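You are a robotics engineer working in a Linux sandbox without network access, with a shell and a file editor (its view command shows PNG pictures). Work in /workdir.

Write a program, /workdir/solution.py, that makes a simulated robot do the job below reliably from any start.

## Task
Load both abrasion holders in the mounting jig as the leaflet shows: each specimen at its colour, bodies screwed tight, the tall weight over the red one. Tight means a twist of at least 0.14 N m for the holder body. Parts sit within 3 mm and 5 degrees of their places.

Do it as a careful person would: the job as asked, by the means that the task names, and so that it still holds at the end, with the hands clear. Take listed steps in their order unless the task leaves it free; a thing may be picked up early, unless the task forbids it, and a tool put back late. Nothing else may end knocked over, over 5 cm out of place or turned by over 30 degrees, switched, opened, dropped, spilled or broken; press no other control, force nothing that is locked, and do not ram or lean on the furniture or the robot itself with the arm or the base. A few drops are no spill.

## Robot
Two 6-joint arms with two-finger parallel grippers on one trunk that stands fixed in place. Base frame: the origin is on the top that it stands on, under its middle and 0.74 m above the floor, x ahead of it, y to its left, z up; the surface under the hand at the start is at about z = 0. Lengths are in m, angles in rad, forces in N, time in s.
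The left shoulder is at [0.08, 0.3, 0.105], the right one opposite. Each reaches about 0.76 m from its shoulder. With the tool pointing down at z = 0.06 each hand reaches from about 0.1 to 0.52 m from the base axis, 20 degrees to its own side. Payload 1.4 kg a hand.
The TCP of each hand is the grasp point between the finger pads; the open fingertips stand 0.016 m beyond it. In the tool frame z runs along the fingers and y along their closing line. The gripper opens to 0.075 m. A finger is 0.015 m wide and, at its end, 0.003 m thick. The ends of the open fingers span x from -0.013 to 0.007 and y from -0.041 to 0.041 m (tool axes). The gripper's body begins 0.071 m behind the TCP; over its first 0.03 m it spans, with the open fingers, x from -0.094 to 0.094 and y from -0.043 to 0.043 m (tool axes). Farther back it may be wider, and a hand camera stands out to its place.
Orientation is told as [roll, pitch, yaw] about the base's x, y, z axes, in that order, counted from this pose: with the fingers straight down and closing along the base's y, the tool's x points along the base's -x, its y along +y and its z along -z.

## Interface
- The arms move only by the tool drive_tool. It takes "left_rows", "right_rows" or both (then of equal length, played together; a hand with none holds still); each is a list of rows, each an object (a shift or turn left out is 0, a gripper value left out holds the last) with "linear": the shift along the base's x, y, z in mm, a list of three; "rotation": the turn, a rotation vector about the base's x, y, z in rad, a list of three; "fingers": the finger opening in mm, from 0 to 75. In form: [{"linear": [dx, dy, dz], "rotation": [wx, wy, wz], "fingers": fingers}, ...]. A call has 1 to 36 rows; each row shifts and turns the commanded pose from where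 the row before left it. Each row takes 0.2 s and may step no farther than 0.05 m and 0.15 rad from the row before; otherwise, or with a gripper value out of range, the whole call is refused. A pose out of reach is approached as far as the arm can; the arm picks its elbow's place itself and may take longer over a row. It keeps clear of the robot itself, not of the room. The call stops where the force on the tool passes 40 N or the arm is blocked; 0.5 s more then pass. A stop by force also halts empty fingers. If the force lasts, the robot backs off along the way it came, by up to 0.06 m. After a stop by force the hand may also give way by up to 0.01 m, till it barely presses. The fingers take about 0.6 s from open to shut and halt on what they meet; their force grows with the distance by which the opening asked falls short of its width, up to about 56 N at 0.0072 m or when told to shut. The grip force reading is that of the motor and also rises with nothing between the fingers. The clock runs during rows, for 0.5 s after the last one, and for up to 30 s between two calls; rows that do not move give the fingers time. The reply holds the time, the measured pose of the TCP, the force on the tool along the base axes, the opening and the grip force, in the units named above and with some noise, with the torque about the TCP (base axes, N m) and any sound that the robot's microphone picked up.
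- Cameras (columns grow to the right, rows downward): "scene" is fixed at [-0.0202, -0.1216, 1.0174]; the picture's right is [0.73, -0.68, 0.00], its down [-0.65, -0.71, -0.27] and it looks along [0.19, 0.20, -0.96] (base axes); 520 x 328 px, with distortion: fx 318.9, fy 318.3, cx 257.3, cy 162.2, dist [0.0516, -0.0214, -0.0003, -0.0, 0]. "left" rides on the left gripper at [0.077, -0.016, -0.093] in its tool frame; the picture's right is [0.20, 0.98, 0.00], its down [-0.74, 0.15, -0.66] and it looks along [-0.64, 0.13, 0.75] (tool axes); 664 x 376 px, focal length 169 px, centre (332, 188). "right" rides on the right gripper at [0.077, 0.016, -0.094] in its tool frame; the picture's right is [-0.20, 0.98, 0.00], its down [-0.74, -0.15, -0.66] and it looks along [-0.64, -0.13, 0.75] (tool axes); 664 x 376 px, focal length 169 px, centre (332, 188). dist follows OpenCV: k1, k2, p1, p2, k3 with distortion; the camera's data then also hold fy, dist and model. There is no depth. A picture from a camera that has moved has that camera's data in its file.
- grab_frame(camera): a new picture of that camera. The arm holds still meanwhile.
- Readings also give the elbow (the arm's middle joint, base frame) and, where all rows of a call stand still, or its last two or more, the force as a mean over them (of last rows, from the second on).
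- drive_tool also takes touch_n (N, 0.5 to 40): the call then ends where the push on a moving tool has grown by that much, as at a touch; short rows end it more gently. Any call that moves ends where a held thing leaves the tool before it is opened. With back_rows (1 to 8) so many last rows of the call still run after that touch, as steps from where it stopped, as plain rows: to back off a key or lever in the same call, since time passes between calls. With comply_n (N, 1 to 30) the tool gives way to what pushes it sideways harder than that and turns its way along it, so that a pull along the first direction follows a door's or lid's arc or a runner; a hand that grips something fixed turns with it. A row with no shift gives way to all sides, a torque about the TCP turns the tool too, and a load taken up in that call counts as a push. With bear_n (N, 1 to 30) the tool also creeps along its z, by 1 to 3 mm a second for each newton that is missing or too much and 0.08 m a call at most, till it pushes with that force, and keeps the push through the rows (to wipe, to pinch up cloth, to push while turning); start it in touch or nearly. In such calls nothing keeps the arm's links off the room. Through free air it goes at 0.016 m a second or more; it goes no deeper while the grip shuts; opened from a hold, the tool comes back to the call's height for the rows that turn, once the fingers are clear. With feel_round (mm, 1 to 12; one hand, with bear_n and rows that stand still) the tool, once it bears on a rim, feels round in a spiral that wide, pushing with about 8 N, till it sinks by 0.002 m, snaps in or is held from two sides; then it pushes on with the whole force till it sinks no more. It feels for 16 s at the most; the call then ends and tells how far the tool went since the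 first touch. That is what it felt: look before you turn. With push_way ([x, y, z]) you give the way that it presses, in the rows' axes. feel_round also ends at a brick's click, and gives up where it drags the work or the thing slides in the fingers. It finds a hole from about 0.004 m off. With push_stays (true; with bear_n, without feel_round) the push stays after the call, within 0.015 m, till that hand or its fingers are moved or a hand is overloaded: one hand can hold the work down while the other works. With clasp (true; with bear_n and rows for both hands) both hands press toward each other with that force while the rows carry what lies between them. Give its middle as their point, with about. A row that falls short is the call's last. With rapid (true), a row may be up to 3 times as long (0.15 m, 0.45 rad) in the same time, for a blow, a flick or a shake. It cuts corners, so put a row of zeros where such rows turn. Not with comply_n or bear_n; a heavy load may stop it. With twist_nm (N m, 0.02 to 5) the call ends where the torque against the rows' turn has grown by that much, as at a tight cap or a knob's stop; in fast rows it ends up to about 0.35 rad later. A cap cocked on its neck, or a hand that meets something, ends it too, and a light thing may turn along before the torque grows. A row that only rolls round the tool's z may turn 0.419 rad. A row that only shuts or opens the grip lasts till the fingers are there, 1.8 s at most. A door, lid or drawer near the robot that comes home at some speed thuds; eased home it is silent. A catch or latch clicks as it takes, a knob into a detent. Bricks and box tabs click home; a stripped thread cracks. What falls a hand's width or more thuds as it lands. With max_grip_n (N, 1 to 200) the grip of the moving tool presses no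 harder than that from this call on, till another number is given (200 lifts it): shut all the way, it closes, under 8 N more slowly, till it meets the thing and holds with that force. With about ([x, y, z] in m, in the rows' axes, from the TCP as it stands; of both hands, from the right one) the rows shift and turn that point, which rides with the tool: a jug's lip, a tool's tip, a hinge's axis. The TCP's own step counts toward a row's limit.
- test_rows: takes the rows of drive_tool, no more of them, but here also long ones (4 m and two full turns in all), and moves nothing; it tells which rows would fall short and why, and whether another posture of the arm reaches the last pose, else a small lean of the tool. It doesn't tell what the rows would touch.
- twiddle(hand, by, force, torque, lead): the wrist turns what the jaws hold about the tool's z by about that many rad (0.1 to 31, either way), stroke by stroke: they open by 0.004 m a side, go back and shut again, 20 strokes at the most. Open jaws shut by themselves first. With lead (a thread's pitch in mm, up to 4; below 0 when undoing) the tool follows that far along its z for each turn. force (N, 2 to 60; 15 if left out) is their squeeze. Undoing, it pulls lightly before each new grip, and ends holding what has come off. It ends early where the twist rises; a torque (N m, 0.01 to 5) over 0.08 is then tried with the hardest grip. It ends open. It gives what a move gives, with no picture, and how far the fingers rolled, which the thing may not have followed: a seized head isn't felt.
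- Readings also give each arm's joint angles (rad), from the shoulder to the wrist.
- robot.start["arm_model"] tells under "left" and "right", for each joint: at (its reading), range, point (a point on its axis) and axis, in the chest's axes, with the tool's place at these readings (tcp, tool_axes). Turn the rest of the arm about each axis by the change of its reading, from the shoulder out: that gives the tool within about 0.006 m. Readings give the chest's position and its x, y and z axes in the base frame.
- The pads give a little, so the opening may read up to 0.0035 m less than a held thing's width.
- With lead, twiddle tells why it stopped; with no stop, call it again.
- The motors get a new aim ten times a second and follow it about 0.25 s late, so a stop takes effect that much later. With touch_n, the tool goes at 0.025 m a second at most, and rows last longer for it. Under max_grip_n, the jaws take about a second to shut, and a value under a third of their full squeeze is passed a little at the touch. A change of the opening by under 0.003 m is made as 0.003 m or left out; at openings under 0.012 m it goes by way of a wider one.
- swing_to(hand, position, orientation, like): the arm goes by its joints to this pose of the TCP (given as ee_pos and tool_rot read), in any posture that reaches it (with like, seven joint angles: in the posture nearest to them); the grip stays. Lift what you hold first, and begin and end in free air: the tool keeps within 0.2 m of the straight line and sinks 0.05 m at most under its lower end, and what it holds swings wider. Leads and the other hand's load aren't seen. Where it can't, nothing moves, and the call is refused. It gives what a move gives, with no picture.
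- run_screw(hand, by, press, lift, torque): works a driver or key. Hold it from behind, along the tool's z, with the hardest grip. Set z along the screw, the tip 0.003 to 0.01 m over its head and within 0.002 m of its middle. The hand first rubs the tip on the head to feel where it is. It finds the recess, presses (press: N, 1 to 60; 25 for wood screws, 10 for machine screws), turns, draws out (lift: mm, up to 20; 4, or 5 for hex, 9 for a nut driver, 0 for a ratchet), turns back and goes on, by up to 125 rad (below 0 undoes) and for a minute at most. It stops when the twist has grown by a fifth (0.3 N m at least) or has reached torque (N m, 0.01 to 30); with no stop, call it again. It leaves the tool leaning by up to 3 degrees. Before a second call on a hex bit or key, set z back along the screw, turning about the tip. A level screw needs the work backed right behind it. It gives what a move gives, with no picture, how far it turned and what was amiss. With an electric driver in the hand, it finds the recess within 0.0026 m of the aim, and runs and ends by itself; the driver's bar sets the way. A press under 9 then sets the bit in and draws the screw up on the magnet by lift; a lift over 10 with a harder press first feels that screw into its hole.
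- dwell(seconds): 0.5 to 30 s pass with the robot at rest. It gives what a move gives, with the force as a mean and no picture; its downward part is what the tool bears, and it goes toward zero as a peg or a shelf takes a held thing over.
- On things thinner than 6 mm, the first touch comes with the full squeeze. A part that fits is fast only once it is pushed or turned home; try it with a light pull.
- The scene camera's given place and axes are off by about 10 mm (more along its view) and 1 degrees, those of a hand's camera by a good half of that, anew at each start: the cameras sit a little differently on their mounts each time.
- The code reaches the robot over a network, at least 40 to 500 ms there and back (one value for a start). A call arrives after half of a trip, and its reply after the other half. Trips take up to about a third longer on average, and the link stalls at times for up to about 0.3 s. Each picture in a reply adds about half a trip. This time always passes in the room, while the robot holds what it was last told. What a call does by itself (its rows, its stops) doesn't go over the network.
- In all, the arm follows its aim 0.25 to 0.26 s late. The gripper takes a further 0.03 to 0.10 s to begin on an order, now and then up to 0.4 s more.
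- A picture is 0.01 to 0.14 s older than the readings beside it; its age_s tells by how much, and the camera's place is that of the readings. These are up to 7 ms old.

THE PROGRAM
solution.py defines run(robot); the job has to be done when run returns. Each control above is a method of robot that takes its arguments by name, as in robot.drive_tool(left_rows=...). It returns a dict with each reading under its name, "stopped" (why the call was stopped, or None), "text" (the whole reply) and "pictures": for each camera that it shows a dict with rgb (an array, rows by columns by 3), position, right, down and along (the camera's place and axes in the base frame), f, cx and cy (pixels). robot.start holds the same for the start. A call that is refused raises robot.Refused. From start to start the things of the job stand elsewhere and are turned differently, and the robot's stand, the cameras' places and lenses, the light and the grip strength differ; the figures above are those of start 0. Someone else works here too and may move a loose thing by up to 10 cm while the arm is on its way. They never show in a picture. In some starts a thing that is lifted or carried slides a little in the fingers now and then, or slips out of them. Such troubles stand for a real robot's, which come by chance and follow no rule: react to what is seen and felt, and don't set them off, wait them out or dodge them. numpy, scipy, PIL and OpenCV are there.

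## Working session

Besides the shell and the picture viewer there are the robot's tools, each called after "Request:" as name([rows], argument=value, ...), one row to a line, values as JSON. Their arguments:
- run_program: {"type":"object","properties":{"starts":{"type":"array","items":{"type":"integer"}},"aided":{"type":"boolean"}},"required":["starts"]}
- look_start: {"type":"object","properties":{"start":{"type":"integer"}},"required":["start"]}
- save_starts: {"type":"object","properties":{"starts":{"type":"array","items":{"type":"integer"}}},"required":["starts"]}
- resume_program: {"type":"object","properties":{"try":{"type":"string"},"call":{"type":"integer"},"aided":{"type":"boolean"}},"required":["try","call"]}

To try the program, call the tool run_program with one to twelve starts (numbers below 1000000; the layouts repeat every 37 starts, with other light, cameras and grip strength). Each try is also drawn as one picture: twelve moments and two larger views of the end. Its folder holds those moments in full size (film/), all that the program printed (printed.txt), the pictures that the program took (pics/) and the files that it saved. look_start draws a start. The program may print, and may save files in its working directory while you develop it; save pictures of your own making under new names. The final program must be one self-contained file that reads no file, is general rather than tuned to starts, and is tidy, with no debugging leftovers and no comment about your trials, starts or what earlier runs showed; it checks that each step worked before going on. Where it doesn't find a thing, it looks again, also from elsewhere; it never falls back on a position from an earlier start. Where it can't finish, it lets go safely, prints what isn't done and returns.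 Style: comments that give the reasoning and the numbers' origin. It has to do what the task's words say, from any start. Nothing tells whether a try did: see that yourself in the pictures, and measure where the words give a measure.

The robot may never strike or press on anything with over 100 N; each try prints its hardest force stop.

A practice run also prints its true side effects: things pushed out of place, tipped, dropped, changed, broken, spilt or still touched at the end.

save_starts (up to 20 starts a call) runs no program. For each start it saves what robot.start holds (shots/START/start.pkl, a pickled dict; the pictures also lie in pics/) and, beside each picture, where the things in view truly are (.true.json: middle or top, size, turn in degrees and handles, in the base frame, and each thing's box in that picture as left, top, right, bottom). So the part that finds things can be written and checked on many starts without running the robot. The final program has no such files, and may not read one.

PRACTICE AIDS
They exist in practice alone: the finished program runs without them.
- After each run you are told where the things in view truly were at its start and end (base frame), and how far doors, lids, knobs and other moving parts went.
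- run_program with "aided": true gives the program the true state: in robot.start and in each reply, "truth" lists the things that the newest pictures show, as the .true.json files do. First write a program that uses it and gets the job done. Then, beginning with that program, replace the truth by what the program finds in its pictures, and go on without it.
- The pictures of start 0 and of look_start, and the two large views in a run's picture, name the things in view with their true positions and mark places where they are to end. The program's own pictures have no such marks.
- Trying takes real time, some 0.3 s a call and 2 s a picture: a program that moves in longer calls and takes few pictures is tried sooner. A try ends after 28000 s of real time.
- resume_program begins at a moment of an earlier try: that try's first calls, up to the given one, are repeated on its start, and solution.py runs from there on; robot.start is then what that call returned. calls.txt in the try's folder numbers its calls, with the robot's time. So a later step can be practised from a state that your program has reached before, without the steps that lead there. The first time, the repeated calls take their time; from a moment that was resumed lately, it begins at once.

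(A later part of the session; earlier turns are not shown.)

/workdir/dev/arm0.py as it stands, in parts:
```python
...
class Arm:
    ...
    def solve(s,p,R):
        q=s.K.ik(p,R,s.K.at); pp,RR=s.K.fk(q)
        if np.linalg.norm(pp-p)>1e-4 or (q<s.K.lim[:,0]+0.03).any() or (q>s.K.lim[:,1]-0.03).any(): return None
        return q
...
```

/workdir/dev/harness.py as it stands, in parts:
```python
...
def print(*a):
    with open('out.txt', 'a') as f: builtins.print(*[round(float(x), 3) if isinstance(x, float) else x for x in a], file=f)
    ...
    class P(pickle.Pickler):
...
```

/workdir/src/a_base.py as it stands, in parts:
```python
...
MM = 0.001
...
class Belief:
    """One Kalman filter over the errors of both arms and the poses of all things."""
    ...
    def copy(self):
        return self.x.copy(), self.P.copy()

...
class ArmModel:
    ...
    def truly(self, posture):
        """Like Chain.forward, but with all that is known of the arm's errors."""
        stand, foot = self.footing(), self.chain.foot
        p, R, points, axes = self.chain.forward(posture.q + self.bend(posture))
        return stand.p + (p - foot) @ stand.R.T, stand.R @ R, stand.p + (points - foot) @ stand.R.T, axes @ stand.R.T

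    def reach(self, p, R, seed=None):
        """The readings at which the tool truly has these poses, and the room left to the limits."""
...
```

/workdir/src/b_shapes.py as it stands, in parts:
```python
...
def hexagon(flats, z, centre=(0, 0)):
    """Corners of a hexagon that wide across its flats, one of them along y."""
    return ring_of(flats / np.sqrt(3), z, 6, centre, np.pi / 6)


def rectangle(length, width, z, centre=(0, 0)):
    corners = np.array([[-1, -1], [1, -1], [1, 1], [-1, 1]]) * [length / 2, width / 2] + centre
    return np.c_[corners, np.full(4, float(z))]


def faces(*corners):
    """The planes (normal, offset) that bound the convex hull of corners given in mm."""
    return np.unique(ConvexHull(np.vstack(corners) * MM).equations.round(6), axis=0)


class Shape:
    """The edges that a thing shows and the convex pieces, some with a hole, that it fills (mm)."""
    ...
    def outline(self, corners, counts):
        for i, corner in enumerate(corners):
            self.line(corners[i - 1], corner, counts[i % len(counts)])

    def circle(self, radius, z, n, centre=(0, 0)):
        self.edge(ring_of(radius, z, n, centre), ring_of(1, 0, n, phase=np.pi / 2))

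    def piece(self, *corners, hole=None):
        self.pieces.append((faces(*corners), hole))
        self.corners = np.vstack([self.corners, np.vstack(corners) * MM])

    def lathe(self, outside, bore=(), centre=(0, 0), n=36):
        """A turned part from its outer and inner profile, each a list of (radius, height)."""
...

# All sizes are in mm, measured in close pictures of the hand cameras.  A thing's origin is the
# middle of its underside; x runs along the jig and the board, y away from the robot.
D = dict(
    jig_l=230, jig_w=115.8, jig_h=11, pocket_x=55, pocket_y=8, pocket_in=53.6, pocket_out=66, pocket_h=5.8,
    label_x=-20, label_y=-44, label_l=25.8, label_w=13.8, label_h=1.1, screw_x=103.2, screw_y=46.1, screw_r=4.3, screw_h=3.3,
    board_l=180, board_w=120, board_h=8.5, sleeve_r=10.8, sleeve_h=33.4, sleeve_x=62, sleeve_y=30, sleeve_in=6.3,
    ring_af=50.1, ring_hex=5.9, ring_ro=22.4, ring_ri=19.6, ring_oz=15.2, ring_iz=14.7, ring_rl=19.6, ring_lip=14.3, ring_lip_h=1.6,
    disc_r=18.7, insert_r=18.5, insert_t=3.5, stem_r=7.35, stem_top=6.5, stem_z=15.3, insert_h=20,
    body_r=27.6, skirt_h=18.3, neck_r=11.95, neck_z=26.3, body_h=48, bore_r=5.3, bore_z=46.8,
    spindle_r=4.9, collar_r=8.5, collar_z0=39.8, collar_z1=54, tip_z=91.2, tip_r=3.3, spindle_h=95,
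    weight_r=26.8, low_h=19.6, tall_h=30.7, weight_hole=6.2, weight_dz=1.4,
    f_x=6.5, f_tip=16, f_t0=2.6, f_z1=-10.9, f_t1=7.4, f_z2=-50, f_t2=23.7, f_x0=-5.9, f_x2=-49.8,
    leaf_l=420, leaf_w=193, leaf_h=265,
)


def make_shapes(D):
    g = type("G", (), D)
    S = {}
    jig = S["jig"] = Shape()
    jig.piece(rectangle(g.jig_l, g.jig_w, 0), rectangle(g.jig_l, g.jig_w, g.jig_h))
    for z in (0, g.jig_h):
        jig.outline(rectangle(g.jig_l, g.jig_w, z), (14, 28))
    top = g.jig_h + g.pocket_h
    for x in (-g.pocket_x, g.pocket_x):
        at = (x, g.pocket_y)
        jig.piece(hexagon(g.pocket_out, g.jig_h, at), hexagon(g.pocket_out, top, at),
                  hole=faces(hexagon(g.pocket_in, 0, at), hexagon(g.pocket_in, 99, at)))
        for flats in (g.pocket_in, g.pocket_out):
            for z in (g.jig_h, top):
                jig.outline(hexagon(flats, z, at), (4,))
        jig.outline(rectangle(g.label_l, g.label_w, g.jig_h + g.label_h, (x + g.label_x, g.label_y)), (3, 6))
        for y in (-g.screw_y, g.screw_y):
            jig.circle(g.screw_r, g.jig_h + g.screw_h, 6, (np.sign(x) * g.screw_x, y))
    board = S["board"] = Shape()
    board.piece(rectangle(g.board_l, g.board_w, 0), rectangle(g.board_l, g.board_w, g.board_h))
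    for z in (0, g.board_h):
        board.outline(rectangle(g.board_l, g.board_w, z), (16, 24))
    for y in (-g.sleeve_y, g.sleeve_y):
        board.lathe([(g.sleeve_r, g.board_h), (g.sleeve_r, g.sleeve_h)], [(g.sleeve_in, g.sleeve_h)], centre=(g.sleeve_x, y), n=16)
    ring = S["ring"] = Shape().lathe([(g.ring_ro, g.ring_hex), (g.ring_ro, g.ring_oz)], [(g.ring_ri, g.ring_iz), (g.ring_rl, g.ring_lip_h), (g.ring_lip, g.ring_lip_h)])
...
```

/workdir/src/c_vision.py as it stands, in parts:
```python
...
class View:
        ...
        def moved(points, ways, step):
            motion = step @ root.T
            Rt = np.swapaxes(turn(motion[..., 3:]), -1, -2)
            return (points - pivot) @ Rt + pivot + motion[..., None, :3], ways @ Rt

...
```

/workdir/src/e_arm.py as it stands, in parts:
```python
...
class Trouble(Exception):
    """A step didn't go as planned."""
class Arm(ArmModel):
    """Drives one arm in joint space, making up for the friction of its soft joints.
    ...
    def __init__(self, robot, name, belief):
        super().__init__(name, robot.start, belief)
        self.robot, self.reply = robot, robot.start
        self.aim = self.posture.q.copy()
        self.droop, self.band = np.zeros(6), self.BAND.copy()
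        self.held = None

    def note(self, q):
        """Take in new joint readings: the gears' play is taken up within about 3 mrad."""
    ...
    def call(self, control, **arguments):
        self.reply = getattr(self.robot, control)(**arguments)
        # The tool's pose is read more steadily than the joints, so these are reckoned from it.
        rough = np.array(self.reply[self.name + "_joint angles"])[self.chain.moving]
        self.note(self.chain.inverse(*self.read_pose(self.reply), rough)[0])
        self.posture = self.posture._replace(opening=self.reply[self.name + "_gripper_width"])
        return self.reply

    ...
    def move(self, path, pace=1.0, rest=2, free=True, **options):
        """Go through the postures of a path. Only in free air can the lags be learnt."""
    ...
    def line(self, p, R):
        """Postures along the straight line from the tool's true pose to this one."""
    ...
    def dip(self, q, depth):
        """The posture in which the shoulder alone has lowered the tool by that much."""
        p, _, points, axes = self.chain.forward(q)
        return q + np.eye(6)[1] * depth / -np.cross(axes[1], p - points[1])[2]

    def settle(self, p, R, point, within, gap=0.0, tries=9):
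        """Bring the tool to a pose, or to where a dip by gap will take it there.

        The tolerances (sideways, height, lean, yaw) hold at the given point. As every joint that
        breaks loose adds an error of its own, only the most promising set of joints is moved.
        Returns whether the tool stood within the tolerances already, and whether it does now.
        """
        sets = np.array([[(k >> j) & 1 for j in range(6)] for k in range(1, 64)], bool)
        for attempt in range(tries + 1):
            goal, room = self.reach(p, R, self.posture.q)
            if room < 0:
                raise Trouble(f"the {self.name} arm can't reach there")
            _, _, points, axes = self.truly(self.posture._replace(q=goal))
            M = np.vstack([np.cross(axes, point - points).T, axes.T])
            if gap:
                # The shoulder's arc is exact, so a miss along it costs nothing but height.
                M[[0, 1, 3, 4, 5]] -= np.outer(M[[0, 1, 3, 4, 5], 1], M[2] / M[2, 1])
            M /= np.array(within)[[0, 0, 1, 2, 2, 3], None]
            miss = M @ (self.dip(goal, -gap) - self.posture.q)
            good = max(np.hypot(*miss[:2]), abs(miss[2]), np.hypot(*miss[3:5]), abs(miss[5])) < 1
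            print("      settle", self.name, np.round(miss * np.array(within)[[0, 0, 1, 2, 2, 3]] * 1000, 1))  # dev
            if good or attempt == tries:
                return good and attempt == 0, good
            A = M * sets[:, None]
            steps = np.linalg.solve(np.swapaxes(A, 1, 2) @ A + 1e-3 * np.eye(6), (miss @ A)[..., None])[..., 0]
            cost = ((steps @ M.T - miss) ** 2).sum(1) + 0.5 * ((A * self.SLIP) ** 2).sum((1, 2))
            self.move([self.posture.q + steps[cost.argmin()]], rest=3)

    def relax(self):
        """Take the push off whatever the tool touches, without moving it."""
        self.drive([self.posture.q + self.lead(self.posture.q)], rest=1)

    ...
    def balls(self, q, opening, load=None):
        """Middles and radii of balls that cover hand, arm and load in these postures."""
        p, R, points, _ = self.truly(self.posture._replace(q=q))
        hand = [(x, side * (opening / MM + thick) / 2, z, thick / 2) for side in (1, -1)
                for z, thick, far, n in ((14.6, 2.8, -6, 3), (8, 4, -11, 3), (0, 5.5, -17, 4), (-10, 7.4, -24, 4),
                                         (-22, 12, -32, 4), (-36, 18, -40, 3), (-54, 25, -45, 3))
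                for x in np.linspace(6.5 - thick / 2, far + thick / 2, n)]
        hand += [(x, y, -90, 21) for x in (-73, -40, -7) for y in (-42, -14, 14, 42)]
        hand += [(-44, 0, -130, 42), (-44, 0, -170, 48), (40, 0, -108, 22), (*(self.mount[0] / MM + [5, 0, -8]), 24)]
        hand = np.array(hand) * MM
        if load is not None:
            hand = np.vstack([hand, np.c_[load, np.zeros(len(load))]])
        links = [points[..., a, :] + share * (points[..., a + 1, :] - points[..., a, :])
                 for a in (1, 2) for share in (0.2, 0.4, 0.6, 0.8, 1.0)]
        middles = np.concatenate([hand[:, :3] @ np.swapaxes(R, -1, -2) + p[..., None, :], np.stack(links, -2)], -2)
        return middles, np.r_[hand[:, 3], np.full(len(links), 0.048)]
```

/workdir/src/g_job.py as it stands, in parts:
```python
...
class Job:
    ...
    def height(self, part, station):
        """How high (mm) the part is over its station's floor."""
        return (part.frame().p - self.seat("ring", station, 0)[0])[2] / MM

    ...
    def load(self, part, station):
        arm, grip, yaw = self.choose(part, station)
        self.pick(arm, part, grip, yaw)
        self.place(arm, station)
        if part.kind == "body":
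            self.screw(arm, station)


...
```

View /workdir/tmp/a.png

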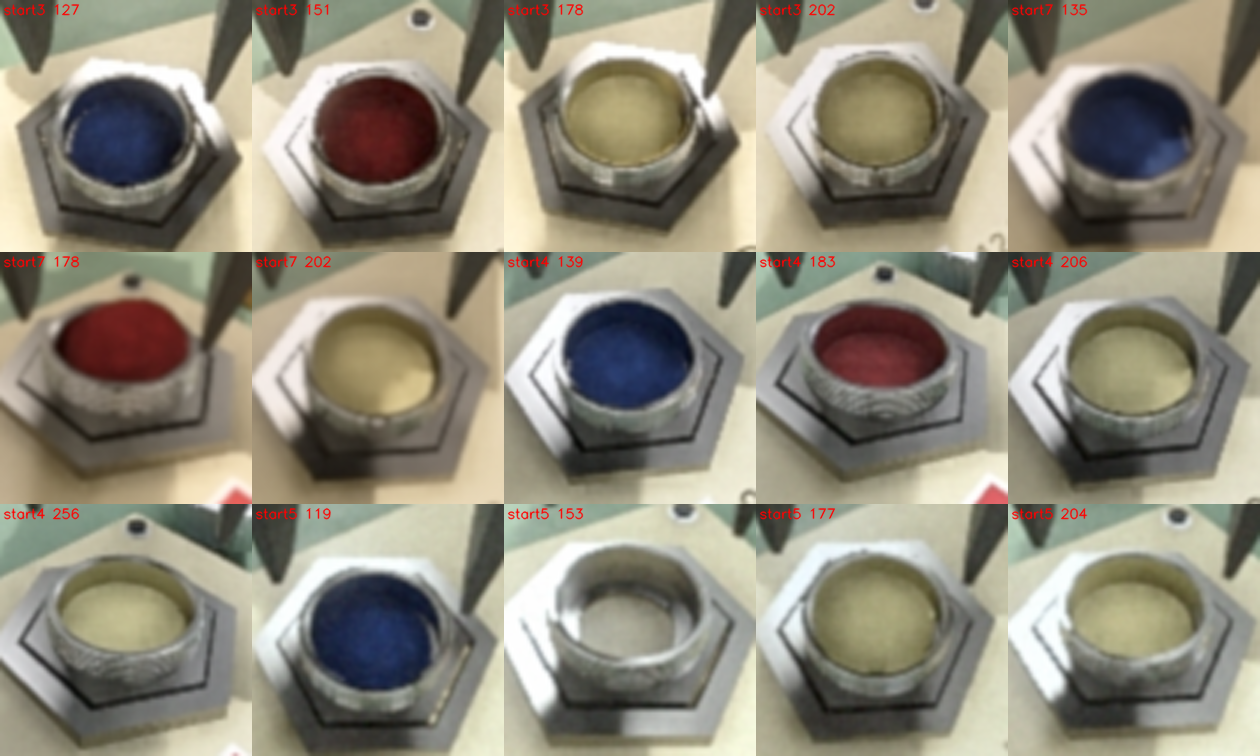

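```bash
cd /workdir; ls shots | tr '\n' ' '; ls shots/0 shots/0/pics; python - <<'E'
import json,glob
for f in glob.glob('/workdir/shots/3/pics/*scene*.true.json'):
    d=json.load(open(f)); print(str(d)[:600]); print([t['name'] for t in (d if isinstance(d,list) else d['things'])])
E
```

```text
0 1 10 11 12 13 14 15 16 17 18 19 20 21 22 23 24 25 26 27 28 29 3 30 31 32 33 34 35 36 4 5 6 7 8 9 shots/0:
pics
start.pkl

shots/0/pics:
000_left.json
000_left.png
000_left.true.json
000_right.json
000_right.png
000_right.true.json
000_scene.json
000_scene.png
000_scene.true.json
{'time_s': 0.0, 'things': [{'name': 'holder ring', 'centre': [0.195, 0.186, 0.008], 'size': [0.05, 0.058, 0.016], 'yaw': 156.0, 'tilt': 0, 'foot_top_z': [0.0, 0.016], 'box': [222, 182, 233, 190]}, {'name': 'blue specimen disc', 'centre': [0.268, 0.439, 0.021], 'size': [0.038, 0.038, 0.002], 'yaw': -73.0, 'tilt': 0, 'foot_top_z': [0.02, 0.022], 'box': [213, 155, 219, 159]}, {'name': 'foam disc', 'centre': [0.326, 0.457, 0.022], 'size': [0.038, 0.038, 0.003], 'yaw': -73.0, 'tilt': 0, 'foot_top_z': [0.02, 0.023], 'box': [220, 150, 226, 154]}, {'name': 'holder insert', 'centre': [0.324, -0.037, 0.
['holder ring', 'blue specimen disc', 'foam disc', 'holder insert', 'holder spindle', 'low loading weight', 'holder ring', 'red specimen disc', 'foam disc', 'holder insert', 'holder spindle', 'tall loading weight', 'holder body', 'holder body', 'specimen board', 'leaflet']
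```

```bash
cd /workdir && python - <<'E'
import json,glob
d=json.load(open('/workdir/shots/3/pics/000_scene.true.json')); print(d.keys()); print([t for t in d['things'] if 'leaf' in t['name'] or 'board' in t['name']])
print(open('/workdir/shots/3/pics/000_scene.json').read()[:700])
E
ls tmp dev; sed -n 1,22p dev/base.py
```

```text
dict_keys(['time_s', 'things'])
[{'name': 'specimen board', 'centre': [0.314, 0.39, 0.017], 'size': [0.18, 0.12, 0.034], 'yaw': -73.0, 'tilt': 0, 'foot_top_z': [0.0, 0.034], 'box': [209, 152, 246, 172]}, {'name': 'leaflet', 'centre': [0.619, 0.135, 0.133], 'size': [0.42, 0.193, 0.265], 'yaw': -92.0, 'tilt': 0, 'foot_top_z': [0.0, 0.265], 'box': [262, 106, 334, 187]}]
{"position": [-0.7025, -1.4044, 1.4316], "right": [0.8262, -0.5634, 0.0], "down": [-0.3279, -0.4808, -0.8132], "along": [0.4581, 0.6718, -0.582], "f": 437.4, "cx": 257.3, "cy": 162.2, "fy": 436.7, "dist": [0.0516, -0.0214, -0.0003, -0.0, 0], "model": "radial", "age_s": 0.086}
dev:
arm0.py
ba.py
base.py
build.py
edge0.py
harness.py
jigfit.py
kin.py
moves.py
replay.py
see.py
tools.py
util.py
zm.py
zoom.py

tmp:
V.pkl
V2.pkl
a.png
b.png
cal0.pkl
lay.py
m1.py
m2.py
m_fric.py
mont.py
o1
o1.pkl
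o2
o2.pkl
r.py
ref.pkl
rows.pkl
show.py
t.py
t2.py
t3.py
t4.py
t5.py
import numpy as np, pickle, cv2
from scipy.spatial.transform import Rotation as Rot
R0=np.diag([-1.,1,-1])
def toolR(rpy): return Rot.from_euler('xyz',rpy).as_matrix()@R0
class Dev:
    def __init__(s,robot):
        s.r=robot; s.last=robot.start; s.log=[]
    def pose(s,h): return np.array(s.last[h+'_ee_pos']),toolR(s.last[h+'_tool_rot'])
    def call(s,name,**k):
        r=getattr(s.r,name)(**k)
        if 'left_ee_pos' in r: s.last=r
        s.log.append((name,k,r)); return r
    def goto(s,h,p,rpy,fingers=None,step=0.04,**k):
        p0,Ra=s.pose(h); d=np.array(p)-p0
        w=Rot.from_matrix(toolR(rpy)@Ra.T).as_rotvec()
        n=int(max(1,np.ceil(np.linalg.norm(d)/step),np.ceil(np.linalg.norm(w)/0.14)))
        row={'linear':list(d/n*1000),'rotation':list(w/n)}
        if fingers is not None: row['fingers']=fingers
        r=s.call('drive_tool',**{h+'_rows':[row]*n},**k)
        print(h,'to',np.round(p,4),rpy,'->',r[h+'_ee_pos'],r[h+'_tool_rot'],r['stopped'],r[h+'_wrist_force'],list(r.get('pictures',{})))
        return r
    def save(s): pickle.dump((s.r.start,s.log),open('log.pkl','wb'))
```

```bash
cd /workdir && cat tmp/lay.py | head -40; cat > dev/layouts.py <<'E'
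"""Layouts from the truth files (jig from the scene picture's labels) -> tmp/layouts.pkl"""
import json,glob,pickle,numpy as np,cv2
out={}
for s in sorted(int(d.split('/')[-1]) for d in glob.glob('/workdir/shots/*')):
    things=[]
    for f in glob.glob('/workdir/shots/%d/pics/*.true.json'%s):
        for t in json.load(open(f))['things']:
            if not any(t['name']==u['name'] and t['centre']==u['centre'] for u in things): things.append(t)
    leaf=[t for t in things if t['name']=='leaflet']; board=[t for t in things if 'board' in t['name']]
    st=pickle.load(open('/workdir/shots/%d/start.pkl'%s,'rb')); P=st['pictures']['scene']
    im=P['rgb'].astype(float); L=np.log(im+10)
    def spots(m):
        n,_,stats,c=cv2.connectedComponentsWithStats(m.astype('u1'))
        K=np.array([[P['f'],0,P['cx']],[0,P.get('fy',P['f']),P['cy']],[0,0,1]])
        if n<2: return np.zeros((0,3))
        u=cv2.undistortPoints((c[1:]+.5)[:,None],K,np.array(P.get('dist',[0]*5),float))[:,0]
        ray=np.c_[u,np.ones(len(u))]@np.array([P['right'],P['down'],P['along']])
        return np.array(P['position'])+ray*((0.012-P['position'][2])/ray[:,2:])
    red=spots((L[...,0]-L[...,1]>0.35)&(L[...,0]-L[...,2]>0.3)); blue=spots((L[...,2]-L[...,0]>0.35)&(L[...,2]-L[...,1]>0.12))
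    best=None
    for r in red:
        for b in blue:
            d=r-b; yaw=np.arctan2(d[1],d[0]); c=(r+b)/2+np.array([[np.cos(yaw),-np.sin(yaw),0],[np.sin(yaw),np.cos(yaw),0],[0,0,1]])@[0.02,0.044,0]
            e=abs(np.linalg.norm(d)-0.11)+0.05*abs((np.degrees(yaw)-leaf[0]['yaw']+180)%360-180)/20+0.2*max(0,abs(np.linalg.norm(c[:2]-leaf[0]['centre'][:2])-0.29)-0.04) if leaf else 9
            if best is None or e<best[0]: best=e,c,np.degrees(yaw)
    out[s]=dict(things=things,jig=best and best[0]<0.035 and (best[1][:2],best[2]))
    print(s,len(things),best and (round(best[0],3),best[1][:2].round(3),round(best[2])),leaf and (leaf[0]['centre'][:2],leaf[0]['yaw']),board and board[0]['centre'][:2])
pickle.dump(out,open('/workdir/tmp/layouts.pkl','wb'))
E
python dev/layouts.py
```

```text
import json,os,numpy as np,cv2
from PIL import Image
col={'holder ring':(0,0,0),'holder body':(150,150,150),'holder insert':(220,160,0),'tall loading weight':(120,0,120),'low loading weight':(0,120,120),'holder spindle':(0,200,0),'foam disc':(230,230,100),'red specimen disc':(255,0,0),'blue specimen disc':(0,0,255)}
M=np.full((900,1500,3),255,np.uint8)
def px(x,y): return int(750-y*1100),int(850-x*1100)
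for x in np.arange(0,.8,.1): cv2.line(M,px(x,-.7),px(x,.7),(220,220,220))
for y in np.arange(-.7,.7,.1): cv2.line(M,px(0,y),px(.8,y),(220,220,220))
names=set()
for s in sorted(map(int,os.listdir('shots'))):
    f=f'shots/{s}/pics/000_scene.true.json'
    if not os.path.exists(f): continue
    T=json.load(open(f))['things']
    o=''
    for t in sorted(T,key=lambda t:t['name']):
        names.add((t['name'],tuple(t['size']),tuple(t['foot_top_z'])))
        c=t['centre']
        if t['name'] in col: cv2.circle(M,px(c[0],c[1]),6,col[t['name']],-1)
        else:
            r=cv2.boxPoints(((c[0],c[1]),(t['size'][0],t['size'][1]),t['yaw']))
            cv2.polylines(M,[np.array([px(*p) for p in r])],True,(200,200,255),1)
        if t['name'] in('leaflet','specimen board','holder ring') or t['name'] not in col: o+=f" {t['name'][-6:]}({c[0]:.2f},{c[1]:.2f},{t['yaw']:.0f})"
    print(s,len(T),o)
for n in sorted(names): print(n)
Image.fromarray(M).save('tmp/a.png')
0 15 (np.float64(0.004), array([0.296, 0.12 ]), -89) ([0.579, 0.11], -90.0) [0.382, 0.347]
1 16 (np.float64(0.007), array([0.35 , 0.147]), -91) ([0.616, 0.137], -90.0) [0.412, 0.317]
3 16 (np.float64(1.624), array([ 1.325, -0.723]), -151) ([0.619, 0.135], -92.0) [0.314, 0.39]
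4 16 (np.float64(0.004), array([ 0.345, -0.091]), -90) ([0.615, -0.123], -89.0) [0.411, 0.137]
5 16 (np.float64(0.084), array([0.413, 0.245]), -74) ([0.609, -0.011], -88.0) [0.379, 0.235]
6 16 (np.float64(0.011), array([ 0.329, -0.001]), -89) ([0.609, 0.04], -93.0) [0.382, 0.259]
7 16 (np.float64(0.001), array([ 0.331, -0.075]), -90) ([0.629, -0.09], -90.0) [0.444, 0.12]
8 16 (np.float64(0.003), array([0.332, 0.109]), -89) ([0.629, 0.11], -90.0) [0.362, 0.417]
9 15 (np.float64(0.004), array([0.319, 0.019]), -90) ([0.621, 0.02], -89.0) [0.335, 0.296]
10 16 (np.float64(0.01), array([ 0.371, -0.119]), -89) ([0.626, -0.016], -90.0) [0.424, 0.194]
11 16 (np.float64(0.085), array([0.275, 0.129]), -58) ([0.567, 0.102], -44.0) [0.281, 0.114]
12 16 (np.float64(0.001), array([ 0.321, -0.078]), -90) ([0.618, -0.095], -90.0) [0.419, 0.128]
13 16 (np.float64(0.003), array([ 0.341, -0.096]), -91) ([0.619, -0.074], -92.0) [0.352, 0.128]
14 16 (np.float64(0.003), array([ 0.342, -0.01 ]), -91) ([0.621, -0.015], -91.0) [0.363, 0.242]
15 16 (np.float64(0.006), array([0.303, 0.068]), -133) ([0.522, -0.155], -135.0) [0.477, 0.208]
16 16 (np.float64(0.01), array([ 0.352, -0.195]), -91) ([0.574, -0.164], -92.0) [0.393, 0.064]
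17 16 (np.float64(0.006), array([ 0.327, -0.204]), -91) ([0.629, -0.19], -90.0) [0.451, 0.01]
18 15 (np.float64(0.004), array([0.343, 0.024]), -90) ([0.622, 0.018], -91.0) [0.397, 0.225]
19 16 (np.float64(0.061), array([0.501, 0.225]), -97) ([0.623, -0.044], -89.0) [0.444, 0.16]
20 16 (np.float64(0.001), array([ 0.336, -0.077]), -90) ([0.629, -0.09], -90.0) [0.428, 0.125]
21 15 (9, array([2.333, 1.485]), 92) [] [0.269, 0.468]
22 16 (np.float64(0.005), array([0.302, 0.01 ]), -89) ([0.608, 0.024], -88.0) [0.381, 0.318]
23 14 (np.float64(0.083), array([0.569, 0.324]), -142) ([0.593, -0.084], -135.0) [0.559, 0.322]
24 16 (np.float64(0.0), array([0.217, 0.121]), -90) ([0.529, 0.11], -90.0) [0.288, 0.413]
25 16 (np.float64(0.008), array([0.387, 0.164]), -136) ([0.609, -0.041], -137.0) [0.568, 0.365]
26 16 (np.float64(0.002), array([0.337, 0.111]), -90) ([0.629, 0.11], -90.0) [0.412, 0.329]
27 16 (np.float64(0.007), array([ 0.328, -0.188]), -89) ([0.623, -0.177], -91.0) [0.429, 0.027]
28 16 (np.float64(0.105), array([0.409, 0.099]), -70) ([0.629, -0.19], -90.0) [0.43, 0.044]
29 16 (np.float64(0.009), array([0.316, 0.013]), -91) ([0.581, -0.04], -88.0) [0.43, 0.306]
30 16 (np.float64(0.006), array([ 0.331, -0.002]), -89) ([0.622, 0.026], -91.0) [0.387, 0.264]
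31 16 (np.float64(0.002), array([0.323, 0.003]), -90) ([0.629, 0.01], -90.0) [0.309, 0.276]
32 16 (np.float64(0.001), array([0.349, 0.156]), -91) ([0.617, 0.191], -91.0) [0.401, 0.398]
33 16 (np.float64(0.001), array([0.331, 0.004]), -90) ([0.629, 0.01], -90.0) [0.405, 0.222]
34 16 (np.float64(0.003), array([ 0.263, -0.025]), -90) ([0.571, -0.046], -90.0) [0.385, 0.205]
35 16 (np.float64(0.003), array([0.306, 0.077]), -90) ([0.629, 0.11], -90.0) [0.411, 0.41]
36 16 (np.float64(0.02), array([ 0.319, -0.092]), -91) ([0.574, -0.027], -83.0) [0.332, 0.156]
```

```bash
cd /workdir && python - <<'E'
import glob,collections
c=collections.Counter()
for f in glob.glob('runs/022_*/out.txt'):
    n=0;buf=[];last=''
    for l in open(f):
        if '== ck' in l: last=l.strip()
        if 'settle' in l: n+=1; buf.append(l)
        elif n:
            c[n]+=1
            if 6<=n<10: print(f[9:-8],last); print(''.join(buf),end='')
            n=0;buf=[]
print(sorted(c.items()))
E
grep -h "turned\|stroke" runs/022_start[345]/out.txt | awk '/stroke/{if(p)print p; print} {p=$0} END{print p}' | cut -c1-140; grep -h "dipped insert\|wrung\|dipped body\|lowered\|dipped spindle" runs/022_start[345]/out.txt | cut -c1-90
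```

```text
start4 == ck 139 ('specimen', 1)
      settle left [ -4.6  -7.4   6.3 -33.7  35.  -18.2]
      settle left [ -3.4  -5.8   4.1 -14.1  22.2 -36.8]
      settle left [-3.8  2.1 -6.2  5.6 15.9  4. ]
      settle left [  0.8  -3.7   2.4 -16.9   0.   10.1]
      settle left [  2.4  -2.7   2.6  -8.2 -12.5 -20.6]
      settle left [-1.   1.   0.8  4.   3.3 -3.1]
      settle left [  0.3  -0.4   1.1  -0.1  -3.9 -13.6]
start4 == ck 139 ('specimen', 1)
      settle left [  0.4  -0.9   1.1   0.6  -1.6 -13.5]
      settle left [  0.5  -0.7   1.1   2.3  -3.2 -13.8]
      settle left [  0.4  -0.8   1.    3.3  -2.7 -13.5]
      settle left [  0.3  -0.8   0.9   3.1  -2.7 -13.5]
      settle left [  0.6  -0.5   0.6   4.3  -4.2 -15.1]
      settle left [-0.5  0.3  0.   6.4  1.3 -6.9]
start4 == ck 206 ('foam', 1)
      settle left [  1.   -4.2   2.8 -33.5  31.1  -6.6]
      settle left [  -3.9   -5.6    2.5  -26.5   30.  -159.7]
      settle left [  -1.1   -1.4    1.7  -10.6   17.1 -111.1]
      settle left [  -0.5    0.4    1.5    2.3    5.9 -145.9]
      settle left [  0.3  -0.7   1.7  -3.1   8.3 -89.7]
      settle left [  0.    0.6   1.4   3.8   5.3 -91. ]
start4 == ck 206 ('foam', 1)
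      settle left [  0.   -0.6   0.4   0.6   8.4 -82.7]
      settle left [ -1.1   1.8  -5.7  11.6  11.7 -88.9]
      settle left [ -0.4   0.8  -3.5   8.8   9.8 -88.4]
      settle left [  0.7  -1.1   0.2   5.1   8.4 -88.4]
      settle left [ -0.5   0.6  -0.3  10.7  12.2 -87.5]
      settle left [  1.4  -1.9   0.7   3.2   4.8 -93.6]
      settle left [  0.4  -0.5  -1.1   5.7   7.2 -90.4]
      settle left [  0.4  -0.4  -1.2   5.7   7.2 -90.4]
start4 == ck 400 ('body', 1)
      settle left [-3.1  5.2 -9.9 23.5 13.9 -4.7]
      settle left [ -1.1   2.2  -1.6   7.7   4.9 -10.4]
      settle left [  1.3  -2.2   2.8 -11.7  -5.5  -5.2]
      settle left [  2.7  -4.4   2.8 -21.2 -10.9  -8.1]
      settle left [-0.1  0.7 -4.5  1.6  4.1 -1.5]
      settle left [-0.1  0.9 -4.1  1.9  4.2 -1.5]
      settle left [ 0.5 -0.2 -0.6 -6.5  1.3  7.1]
start4 == ck 400 ('body', 1)
      settle left [-2.   0.2 -1.3 10.1  6.6 -4.7]
      settle left [  2.   -4.2   5.  -14.5 -12.    2.8]
      settle left [-0.6  1.7 -1.5 11.3 -2.  -6.4]
      settle left [  1.7  -3.    4.7 -13.2 -12.4  12.6]
      settle left [  1.2  -1.4   1.9  -6.8 -11.1  13.1]
      settle left [ 0.5 -0.2  1.3 -0.7 -7.4  8.2]
start3 == ck 63 ('ring', 1)
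      settle left [ 0.   1.  -1.2  0.2  3.3 -0.1]
      settle left [ 0.8  0.3 -0.7 -1.6  1.3  0.4]
      settle left [ 0.7  0.3 -0.9 -2.4  0.5  0.3]
      settle left [ -0.5  -1.3  -1.  -10.4   7.1   0.4]
      settle left [-0.5 -0.8 -0.6 -7.2  7.4  2.2]
      settle left [ 0.2  0.1 -0.8 -3.   2.8  2.3]
start5 == ck 62 ('ring', 1)
      settle left [ 1.1 -0.1  1.7 -5.9  4.2  6.2]
      settle left [ 0.9 -0.1  1.3 -7.2  3.1  3.6]
      settle left [  0.4  -0.6   1.2 -11.    8.6   3.2]
      settle left [-1.1  1.3  1.3 -3.5 13.8 -2.3]
      settle left [  0.6  -1.2   1.3 -13.3   6.1  -2.5]
      settle left [  1.4  -0.8   1.1 -10.7   4.5  -2.6]
      settle left [  1.1  -0.9   0.9 -12.    5.4   2.6]
      settle left [  0.5  -0.7   0.9 -10.    6.5   3.6]
      settle left [ 0.1 -0.2  0.8 -8.5  7.   2.3]
start5 == ck 119 ('specimen', 1)
      settle left [ -6.9 -16.   16.6 -71.2  65.1 -10.2]
      settle left [ -6.6  -6.9   2.3 -31.9  55.   -3.6]
      settle left [ -3.1  -3.8   2.2 -15.8  38.3   4.1]
      settle left [-1.8 -2.2  1.9 -7.2 29.3  6.3]
      settle left [  0.7   0.4   1.7   3.6  15.  -54.5]
      settle left [  0.1  -0.1   1.4   1.6  18.3 -41.3]
start5 == ck 228 ('insert', 1)
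      settle right [ 1.5  0.3 -2.7  4.2 -5.7  2.7]
      settle right [ 0.6  0.6  0.1  9.6 -0.4 -2.6]
      settle right [ 0.4  0.8  0.3 10.8 -1.4 -0.2]
      settle right [-1.  -0.3 -1.2  5.1  1.8  6.4]
      settle right [-0.6 -0.4 -0.9  1.  -1.1 11.6]
      settle right [-0.3 -0.6 -0.2  0.4 -1.7  9.8]
      settle right [-0.4  0.2 -0.1  5.2  1.2  6.3]
start5 == ck 259 ('body', 0)
      settle right [ 4.2 -1.3 -0.1 -2.5  0.4 -6.4]
      settle right [ -0.4  -0.9  -0.2   3.3  17.  -77.2]
      settle right [-1.  -1.5  0.   2.7 21.1 76.2]
      settle right [-0.8  0.2  1.1  9.7 20.6 72.6]
      settle right [ 1.1  1.3  3.6 12.1 14.7 90.2]
      settle right [  0.4  -0.4   3.    5.5  13.4 -20.3]
      settle right [  0.   -0.2   3.    6.3  15.  -29.9]
start5 == ck 259 ('body', 0)
      settle right [  0.7   0.1   3.2   6.5  15.2 -27.7]
      settle right [  -0.7   -0.     0.4    7.    19.1 -101.5]
      settle right [ -0.3  -1.5  -0.3   1.5  17.5 -23.9]
      settle right [  1.2   1.8  -0.6  14.9  11.6 -36.9]
      settle right [  0.2   0.9  -0.7  10.6  16.3 -33.1]
      settle right [  0.6   0.5  -0.9   9.5  13.1 -24.5]
      settle right [   0.1    0.1   -1.2    7.2   13.2 -127.7]
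start5 == ck 385 ('body', 1)
      settle right [ 0.9  0.9 -0.9  1.7  7.1 -1.1]
      settle right [-0.8 -0.3 -0.9 -1.9 12.  -3.6]
      settle right [-0.6 -0.3 -0.9 -1.8 11.9 -0.4]
      settle right [-0.4 -0.4 -1.  -2.  11.1  3.2]
      settle right [ 0.6  0.9 -1.2  2.5  5.3  6.2]
      settle right [ 0.6  0.4 -1.2  1.3  6.2 12.9]
      settle right [-0.2 -0.5 -1.4 -1.7  9.3 18. ]
      settle right [-0.1 -0.2 -0.7 -0.7  8.3 15.1]
start7 == ck 108 ('specimen', 0)
      settle left [  2.2  -2.2   0.3 -14.1  -5.7   4.2]
      settle left [ 2.  -2.   0.4 -9.9 -2.6  6.5]
      settle left [ 0.6 -0.7  0.3 -4.8  2.7 10.7]
      settle left [-0.7  0.7  0.1  2.5  9.1 13.6]
      settle left [-0.9  0.6  0.1  1.9  9.4 16.8]
      settle left [-0.4  0.1  0.   0.1  7.2 13.6]
[(1, 57), (2, 57), (3, 25), (4, 21), (5, 6), (6, 6), (7, 5), (8, 2), (9, 1), (10, 10)]
   stroke 3.3 (np.float64(7.475036378531074), np.float64(4.175036378531074))
    turned 12.68 8.484 [0.07 0.1  0.07 0.07 0.08 0.05 0.09 0.09 0.16 0.31 0.3  0.5 ]
   stroke 3.3 (np.float64(7.08233729683235), np.float64(3.7823372968323503))
    turned 12.68 8.369 [0.05 0.1  0.04 0.1  0.11 0.04 0.07 0.08 0.13 0.28 0.33 0.55]
   stroke 0.622 (np.float64(12.435470920459597), np.float64(10.733774899765127))
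    turned 12.46 8.268 [0.1  0.08 0.13 0.09 0.1  0.08 0.06 0.3  0.33 0.33 0.35 0.65]
   stroke 2.94 (np.float64(8.849483164476608), np.float64(5.549483164476609))
    turned 12.4 8.306 [0.1  0.19 0.21 0.25 0.23 0.27 0.28 0.34 0.36 0.33 0.32 0.66]
   stroke 3.3 (np.float64(8.653133623627246), np.float64(5.353133623627247))
    turned 12.4 8.424 [0.1  0.21 0.25 0.27 0.27 0.3  0.33 0.31 0.31 0.33 0.34 0.61]
    dipped insert 10.586 [-0.948  0.38 ] [ 0.012 -0.001] [-2.4, 0.0, 0.9]
    wrung insert 5.488 [0.388 0.006] [-0.006  0.009] [6.0, -2.9, 3.6]
    dipped insert 11.403 [-0.985  0.614] [-0.008  0.014] [-1.6, 0.3, 2.6]
    wrung insert 5.626 [ 0.514 -2.793] [-0.014  0.028] [-5.6, 1.9, 4.4]
    dipped body 11.737 [-0.61  -0.111] [ 0.012 -0.006] [-1.3, 1.8, 1.5]
    dipped insert 10.916 [ 0.673 -0.928] [-0.001 -0.004] [-0.3, -0.3, 2.4]
    wrung insert 5.692 [ 1.275 -0.77 ] [-0.008  0.015] [7.7, -8.0, 1.6]
    dipped insert 11.261 [ 0.771 -1.155] [0.001 0.   ] [-1.7, 2.9, -0.1]
    wrung insert 5.927 [ 2.312 -3.873] [-0.02   0.015] [-5.9, 7.7, 0.1]
    dipped body 12.4 [ 1.013 -0.447] [-0.012  0.001] [-0.3, 0.7, 2.4]
    dipped body 15.136 [-0.344  0.236] [0.001 0.004] [-1.7, -0.1, 1.6]
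    wrung body 10.408 [ 0.109 -2.915] [-0.011  0.018] [-6.5, 7.4, -2.0]
    dipped insert 13.358 [-1.044  0.372] [ 0.007 -0.008] [2.9, -0.8, 4.0]
    wrung insert 5.682 [0.907 0.602] [-0.009  0.009] [3.6, -2.7, -0.1]
    dipped insert 15.495 [ 0.055 -0.332] [0.    0.006] [-3.1, -1.9, 2.2]
    wrung insert 6.564 [2.25  1.632] [-0.011 -0.001] [-2.7, -6.5, -0.6]
    dipped body 14.448 [-0.031 -0.51 ] [-0.015  0.008] [-2.0, -0.8, 0.4]
    wrung body 10.348 [0.38  1.575] [-0.011 -0.007] [-5.3, -7.8, -2.8]
    dipped body 15.712 [-0.123  0.356] [-0.009 -0.003] [-2.5, -2.3, 1.4]
    wrung body 11.825 [1.37  0.765] [-0.017 -0.002] [5.8, 4.6, 3.0]
    dipped spindle 57.708 [-0.247 -0.559] [-0.     0.006] [-1.9, 0.8, 3.3]
    wrung spindle 49.8 [ 8.524 -4.772] [-0.034  0.017] [-5.4, 1.9, -3.3]
    lowered spindle 40.164 [ 9.053 -4.009] [-0.031  0.022] [6.0, -2.8, 1.8]
    wrung spindle 35.595 [ 9.728 -4.599] [-0.046  0.016] [-5.3, 2.2, -2.1]
```

```bash
cd /workdir && cp -r src tmp/src_022 && python - <<'E'
p='src/b_shapes.py'; s=open(p).read()
s=s[:s.index('# All sizes are in mm, measured')]+'''# All sizes are in mm, measured in close pictures of the hand cameras. A thing's origin is the
# middle of its underside; x runs along the jig and the board, y away from the robot.

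def jig_shape():
    """A plate with two hexagonal pockets, a label before each, and four screws."""
    jig = Shape()
    jig.piece(rectangle(230, 115.8, 0), rectangle(230, 115.8, 11))
    for z in (0, 11):
        jig.outline(rectangle(230, 115.8, z), (14, 28))
    for x in (-55, 55):
        at = (x, 8)
        jig.piece(hexagon(66, 11, at), hexagon(66, 16.8, at), hole=faces(hexagon(53.6, 0, at), hexagon(53.6, 99, at)))
        for flats in (53.6, 66):
            for z in (11, 16.8):
                jig.outline(hexagon(flats, z, at), (4,))
        jig.outline(rectangle(25.8, 13.8, 12.1, (x - 20, -44)), (3, 6))
        for y in (-46.1, 46.1):
            jig.circle(4.3, 14.3, 6, (np.sign(x) * 103.2, y))
    return jig


def board_shape():
    """A plate with two sleeves for the spindles."""
    board = Shape()
    board.piece(rectangle(180, 120, 0), rectangle(180, 120, 8.5))
    for z in (0, 8.5):
        board.outline(rectangle(180, 120, z), (16, 24))
    for y in (-30, 30):
        board.lathe([(10.8, 8.5), (10.8, 33.4)], [(6.3, 33.4)], centre=(62, y), n=16)
    return board


def ring_shape():
    """A threaded collar on a hexagon, with a lip inside that carries the specimen."""
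    ring = Shape().lathe([(22.4, 5.9), (22.4, 15.2)], [(19.6, 14.7), (19.6, 1.6), (14.3, 1.6)])
    ring.piece(hexagon(50.1, 0), hexagon(50.1, 5.9), hole=ring.pieces[0][1])
    for z in (0, 5.9):
        ring.outline(hexagon(50.1, z), (6,))
    return ring


def finger_shape(side):
    """A finger in the tool's axes, with its pad at y = 0: it grows thicker and wider upward."""
    finger = Shape()
    levels = [np.array([(6.5, 0, z), (6.5, side * thick, z), (far, side * thick, z), (far, 0, z)])
              for z, thick, far in ((16, 2.6, -5.9), (-10.9, 7.4, -25.9), (-50, 23.7, -55), (-71, 27, -45))]
    for low, high in zip(levels, levels[1:]):
        finger.piece(low, high)
    for corner, level, n in ((1, 0, 12), (1, 1, 16), (3, 0, 12), (3, 1, 12)):
        finger.line(levels[level][corner], levels[level + 1][corner], n)
    finger.line(levels[0][0], levels[0][3], 5)
    finger.line(levels[0][0], levels[0][1], 2)
    return finger


def block(*corners):
    shape = Shape()
    shape.piece(*corners)
    return shape


SHAPES = {
    "jig": jig_shape(),
    "board": board_shape(),
    "leaflet": block(rectangle(420, 193, 0), rectangle(420, 6, 265)),
    "ring": ring_shape(),
    "specimen": Shape().lathe([(18.7, 0), (18.7, 2)]),
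    "foam": Shape().lathe([(18.7, 0), (18.7, 3)]),
    "insert": Shape().lathe([(18.5, 0), (18.5, 3.5), (7.35, 3.5), (7.35, 15.3), (6.5, 20)]),
    "body": Shape().lathe([(27.6, 0), (27.6, 18.3), (11.95, 26.3), (11.95, 48)], [(5.3, 46.8)]),
    "spindle": Shape().lathe([(4.9, 0), (4.9, 39.8), (8.5, 39.8), (8.5, 54), (4.9, 54), (4.9, 91.2), (3.3, 95)]),
    "low weight": Shape().lathe([(26.8, 0), (26.8, 19.6)], [(6.2, 18.2)]),
    "tall weight": Shape().lathe([(26.8, 0), (26.8, 30.7)], [(6.2, 29.3)]),
    ("finger", 1): finger_shape(1),
    ("finger", -1): finger_shape(-1),
    "palm": block(rectangle(80, 125, -62, (-25, 0)), rectangle(100, 125, -140, (-25, 0))),
}
'''
open(p,'w').write(s)

p='src/e_arm.py'; s=open(p).read()
s=s.replace('''        self.held = None

    def note''','''        self.held, self.parked = None, False

    def note''')
s=s.replace('''        self.reply = getattr(self.robot, control)(**arguments)
''','''        try:
            self.reply = getattr(self.robot, control)(**arguments)
        except self.robot.Refused as refusal:
            raise Trouble(f"the robot refused {control}: {refusal}") from None
''')
a=s.index('    def settle('); b=s.index('    def relax(')
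s=s[:a]+'''    def press(self, depth, more):
        """Lower the tool by the shoulder alone: by that depth, or by the angle more if that is more."""
        q = self.posture.q
        step = self.dip(q, depth) - q
        self.move([q + np.eye(6)[1] * max(step[1], more)], pace=0.15, rest=3, free=False)

    def settle(self, p, R, point, within, gap=0.0):
        """Bring the tool to a pose, or to where a dip by gap will take it there.

        The tolerances (sideways, height, lean, yaw) hold at the given point. As every joint that
        breaks loose adds an error of its own, only the most promising set of joints is moved.
        Returns whether the tool stood within the tolerances already.
        """
        sets = np.array([[(k >> j) & 1 for j in range(6)] for k in range(1, 64)], bool)
        droop, band = self.droop.copy(), self.band.copy()
        for attempt in range(10):
            goal, room = self.reach(p, R, self.posture.q)
            if room < 0:
                raise Trouble(f"the {self.name} arm can't reach there")
            _, _, points, axes = self.truly(self.posture._replace(q=goal))
            M = np.vstack([np.cross(axes, point - points).T, axes.T])
            if gap:
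                # The shoulder's arc is exact, so a miss along it costs nothing but height.
                M[[0, 1, 3, 4, 5]] -= np.outer(M[[0, 1, 3, 4, 5], 1], M[2] / M[2, 1])
            M /= np.array(within)[[0, 0, 1, 2, 2, 3], None]
            miss = M @ (self.dip(goal, -gap) - self.posture.q)
            worst = max(np.hypot(*miss[:2]), abs(miss[2]), np.hypot(*miss[3:5]), abs(miss[5]))
            print("      settle", self.name, np.round(miss * np.array(within)[[0, 0, 1, 2, 2, 3]] * 1000, 1))  # dev
            if worst < (1 if attempt < 6 else 1.5):
                return attempt == 0
            A = M * sets[:, None]
            steps = np.linalg.solve(np.swapaxes(A, 1, 2) @ A + 1e-3 * np.eye(6), (miss @ A)[..., None])[..., 0]
            cost = ((steps @ M.T - miss) ** 2).sum(1) + 0.5 * ((A * self.SLIP) ** 2).sum((1, 2))
            self.move([self.posture.q + steps[cost.argmin()]], rest=3)
            # A hand that is held back by something must not learn to push ever harder.
            self.droop = self.droop.clip(droop - self.BAND, droop + self.BAND)
        self.droop, self.band = droop, band
        self.relax()
        if worst > 3:
            raise Trouble(f"the {self.name} hand doesn't get to where it should be")
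        return False

'''+s[b:]
s=s.replace('''        hand = [(x, side * (opening / MM + thick) / 2, z, thick / 2) for side in (1, -1)
                for z, thick, far, n in ((14.6, 2.8, -6, 3), (8, 4, -11, 3), (0, 5.5, -17, 4), (-10, 7.4, -24, 4),
                                         (-22, 12, -32, 4), (-36, 18, -40, 3), (-54, 25, -45, 3))
''','''        # The fingers widen toward the tool's -x: from 13 mm at their ends to 72 mm at their roots.
        hand = [(x, side * (opening / MM + thick) / 2, z, thick / 2) for side in (1, -1)
                for z, thick, far, n in ((14.6, 2.8, -9, 4), (8, 4, -14, 4), (0, 5.5, -22, 5), (-10, 7.4, -33, 5),
                                         (-22, 12, -48, 5), (-34, 14, -62, 5), (-48, 22, -74, 5), (-62, 26, -74, 4))
''')
open(p,'w').write(s)
E
python - <<'E'
import sys; sys.path.insert(0,'/workdir/src')
from e_arm import *
import pickle,types
st=pickle.load(open('/workdir/shots/0/start.pkl','rb'))
a=Arm(types.SimpleNamespace(start=st),'left',Belief()); q=a.posture.q
print(a.dip(q,0.01)-q)
E
```

```text
[0.         0.03146229 0.         0.         0.         0.        ]
```

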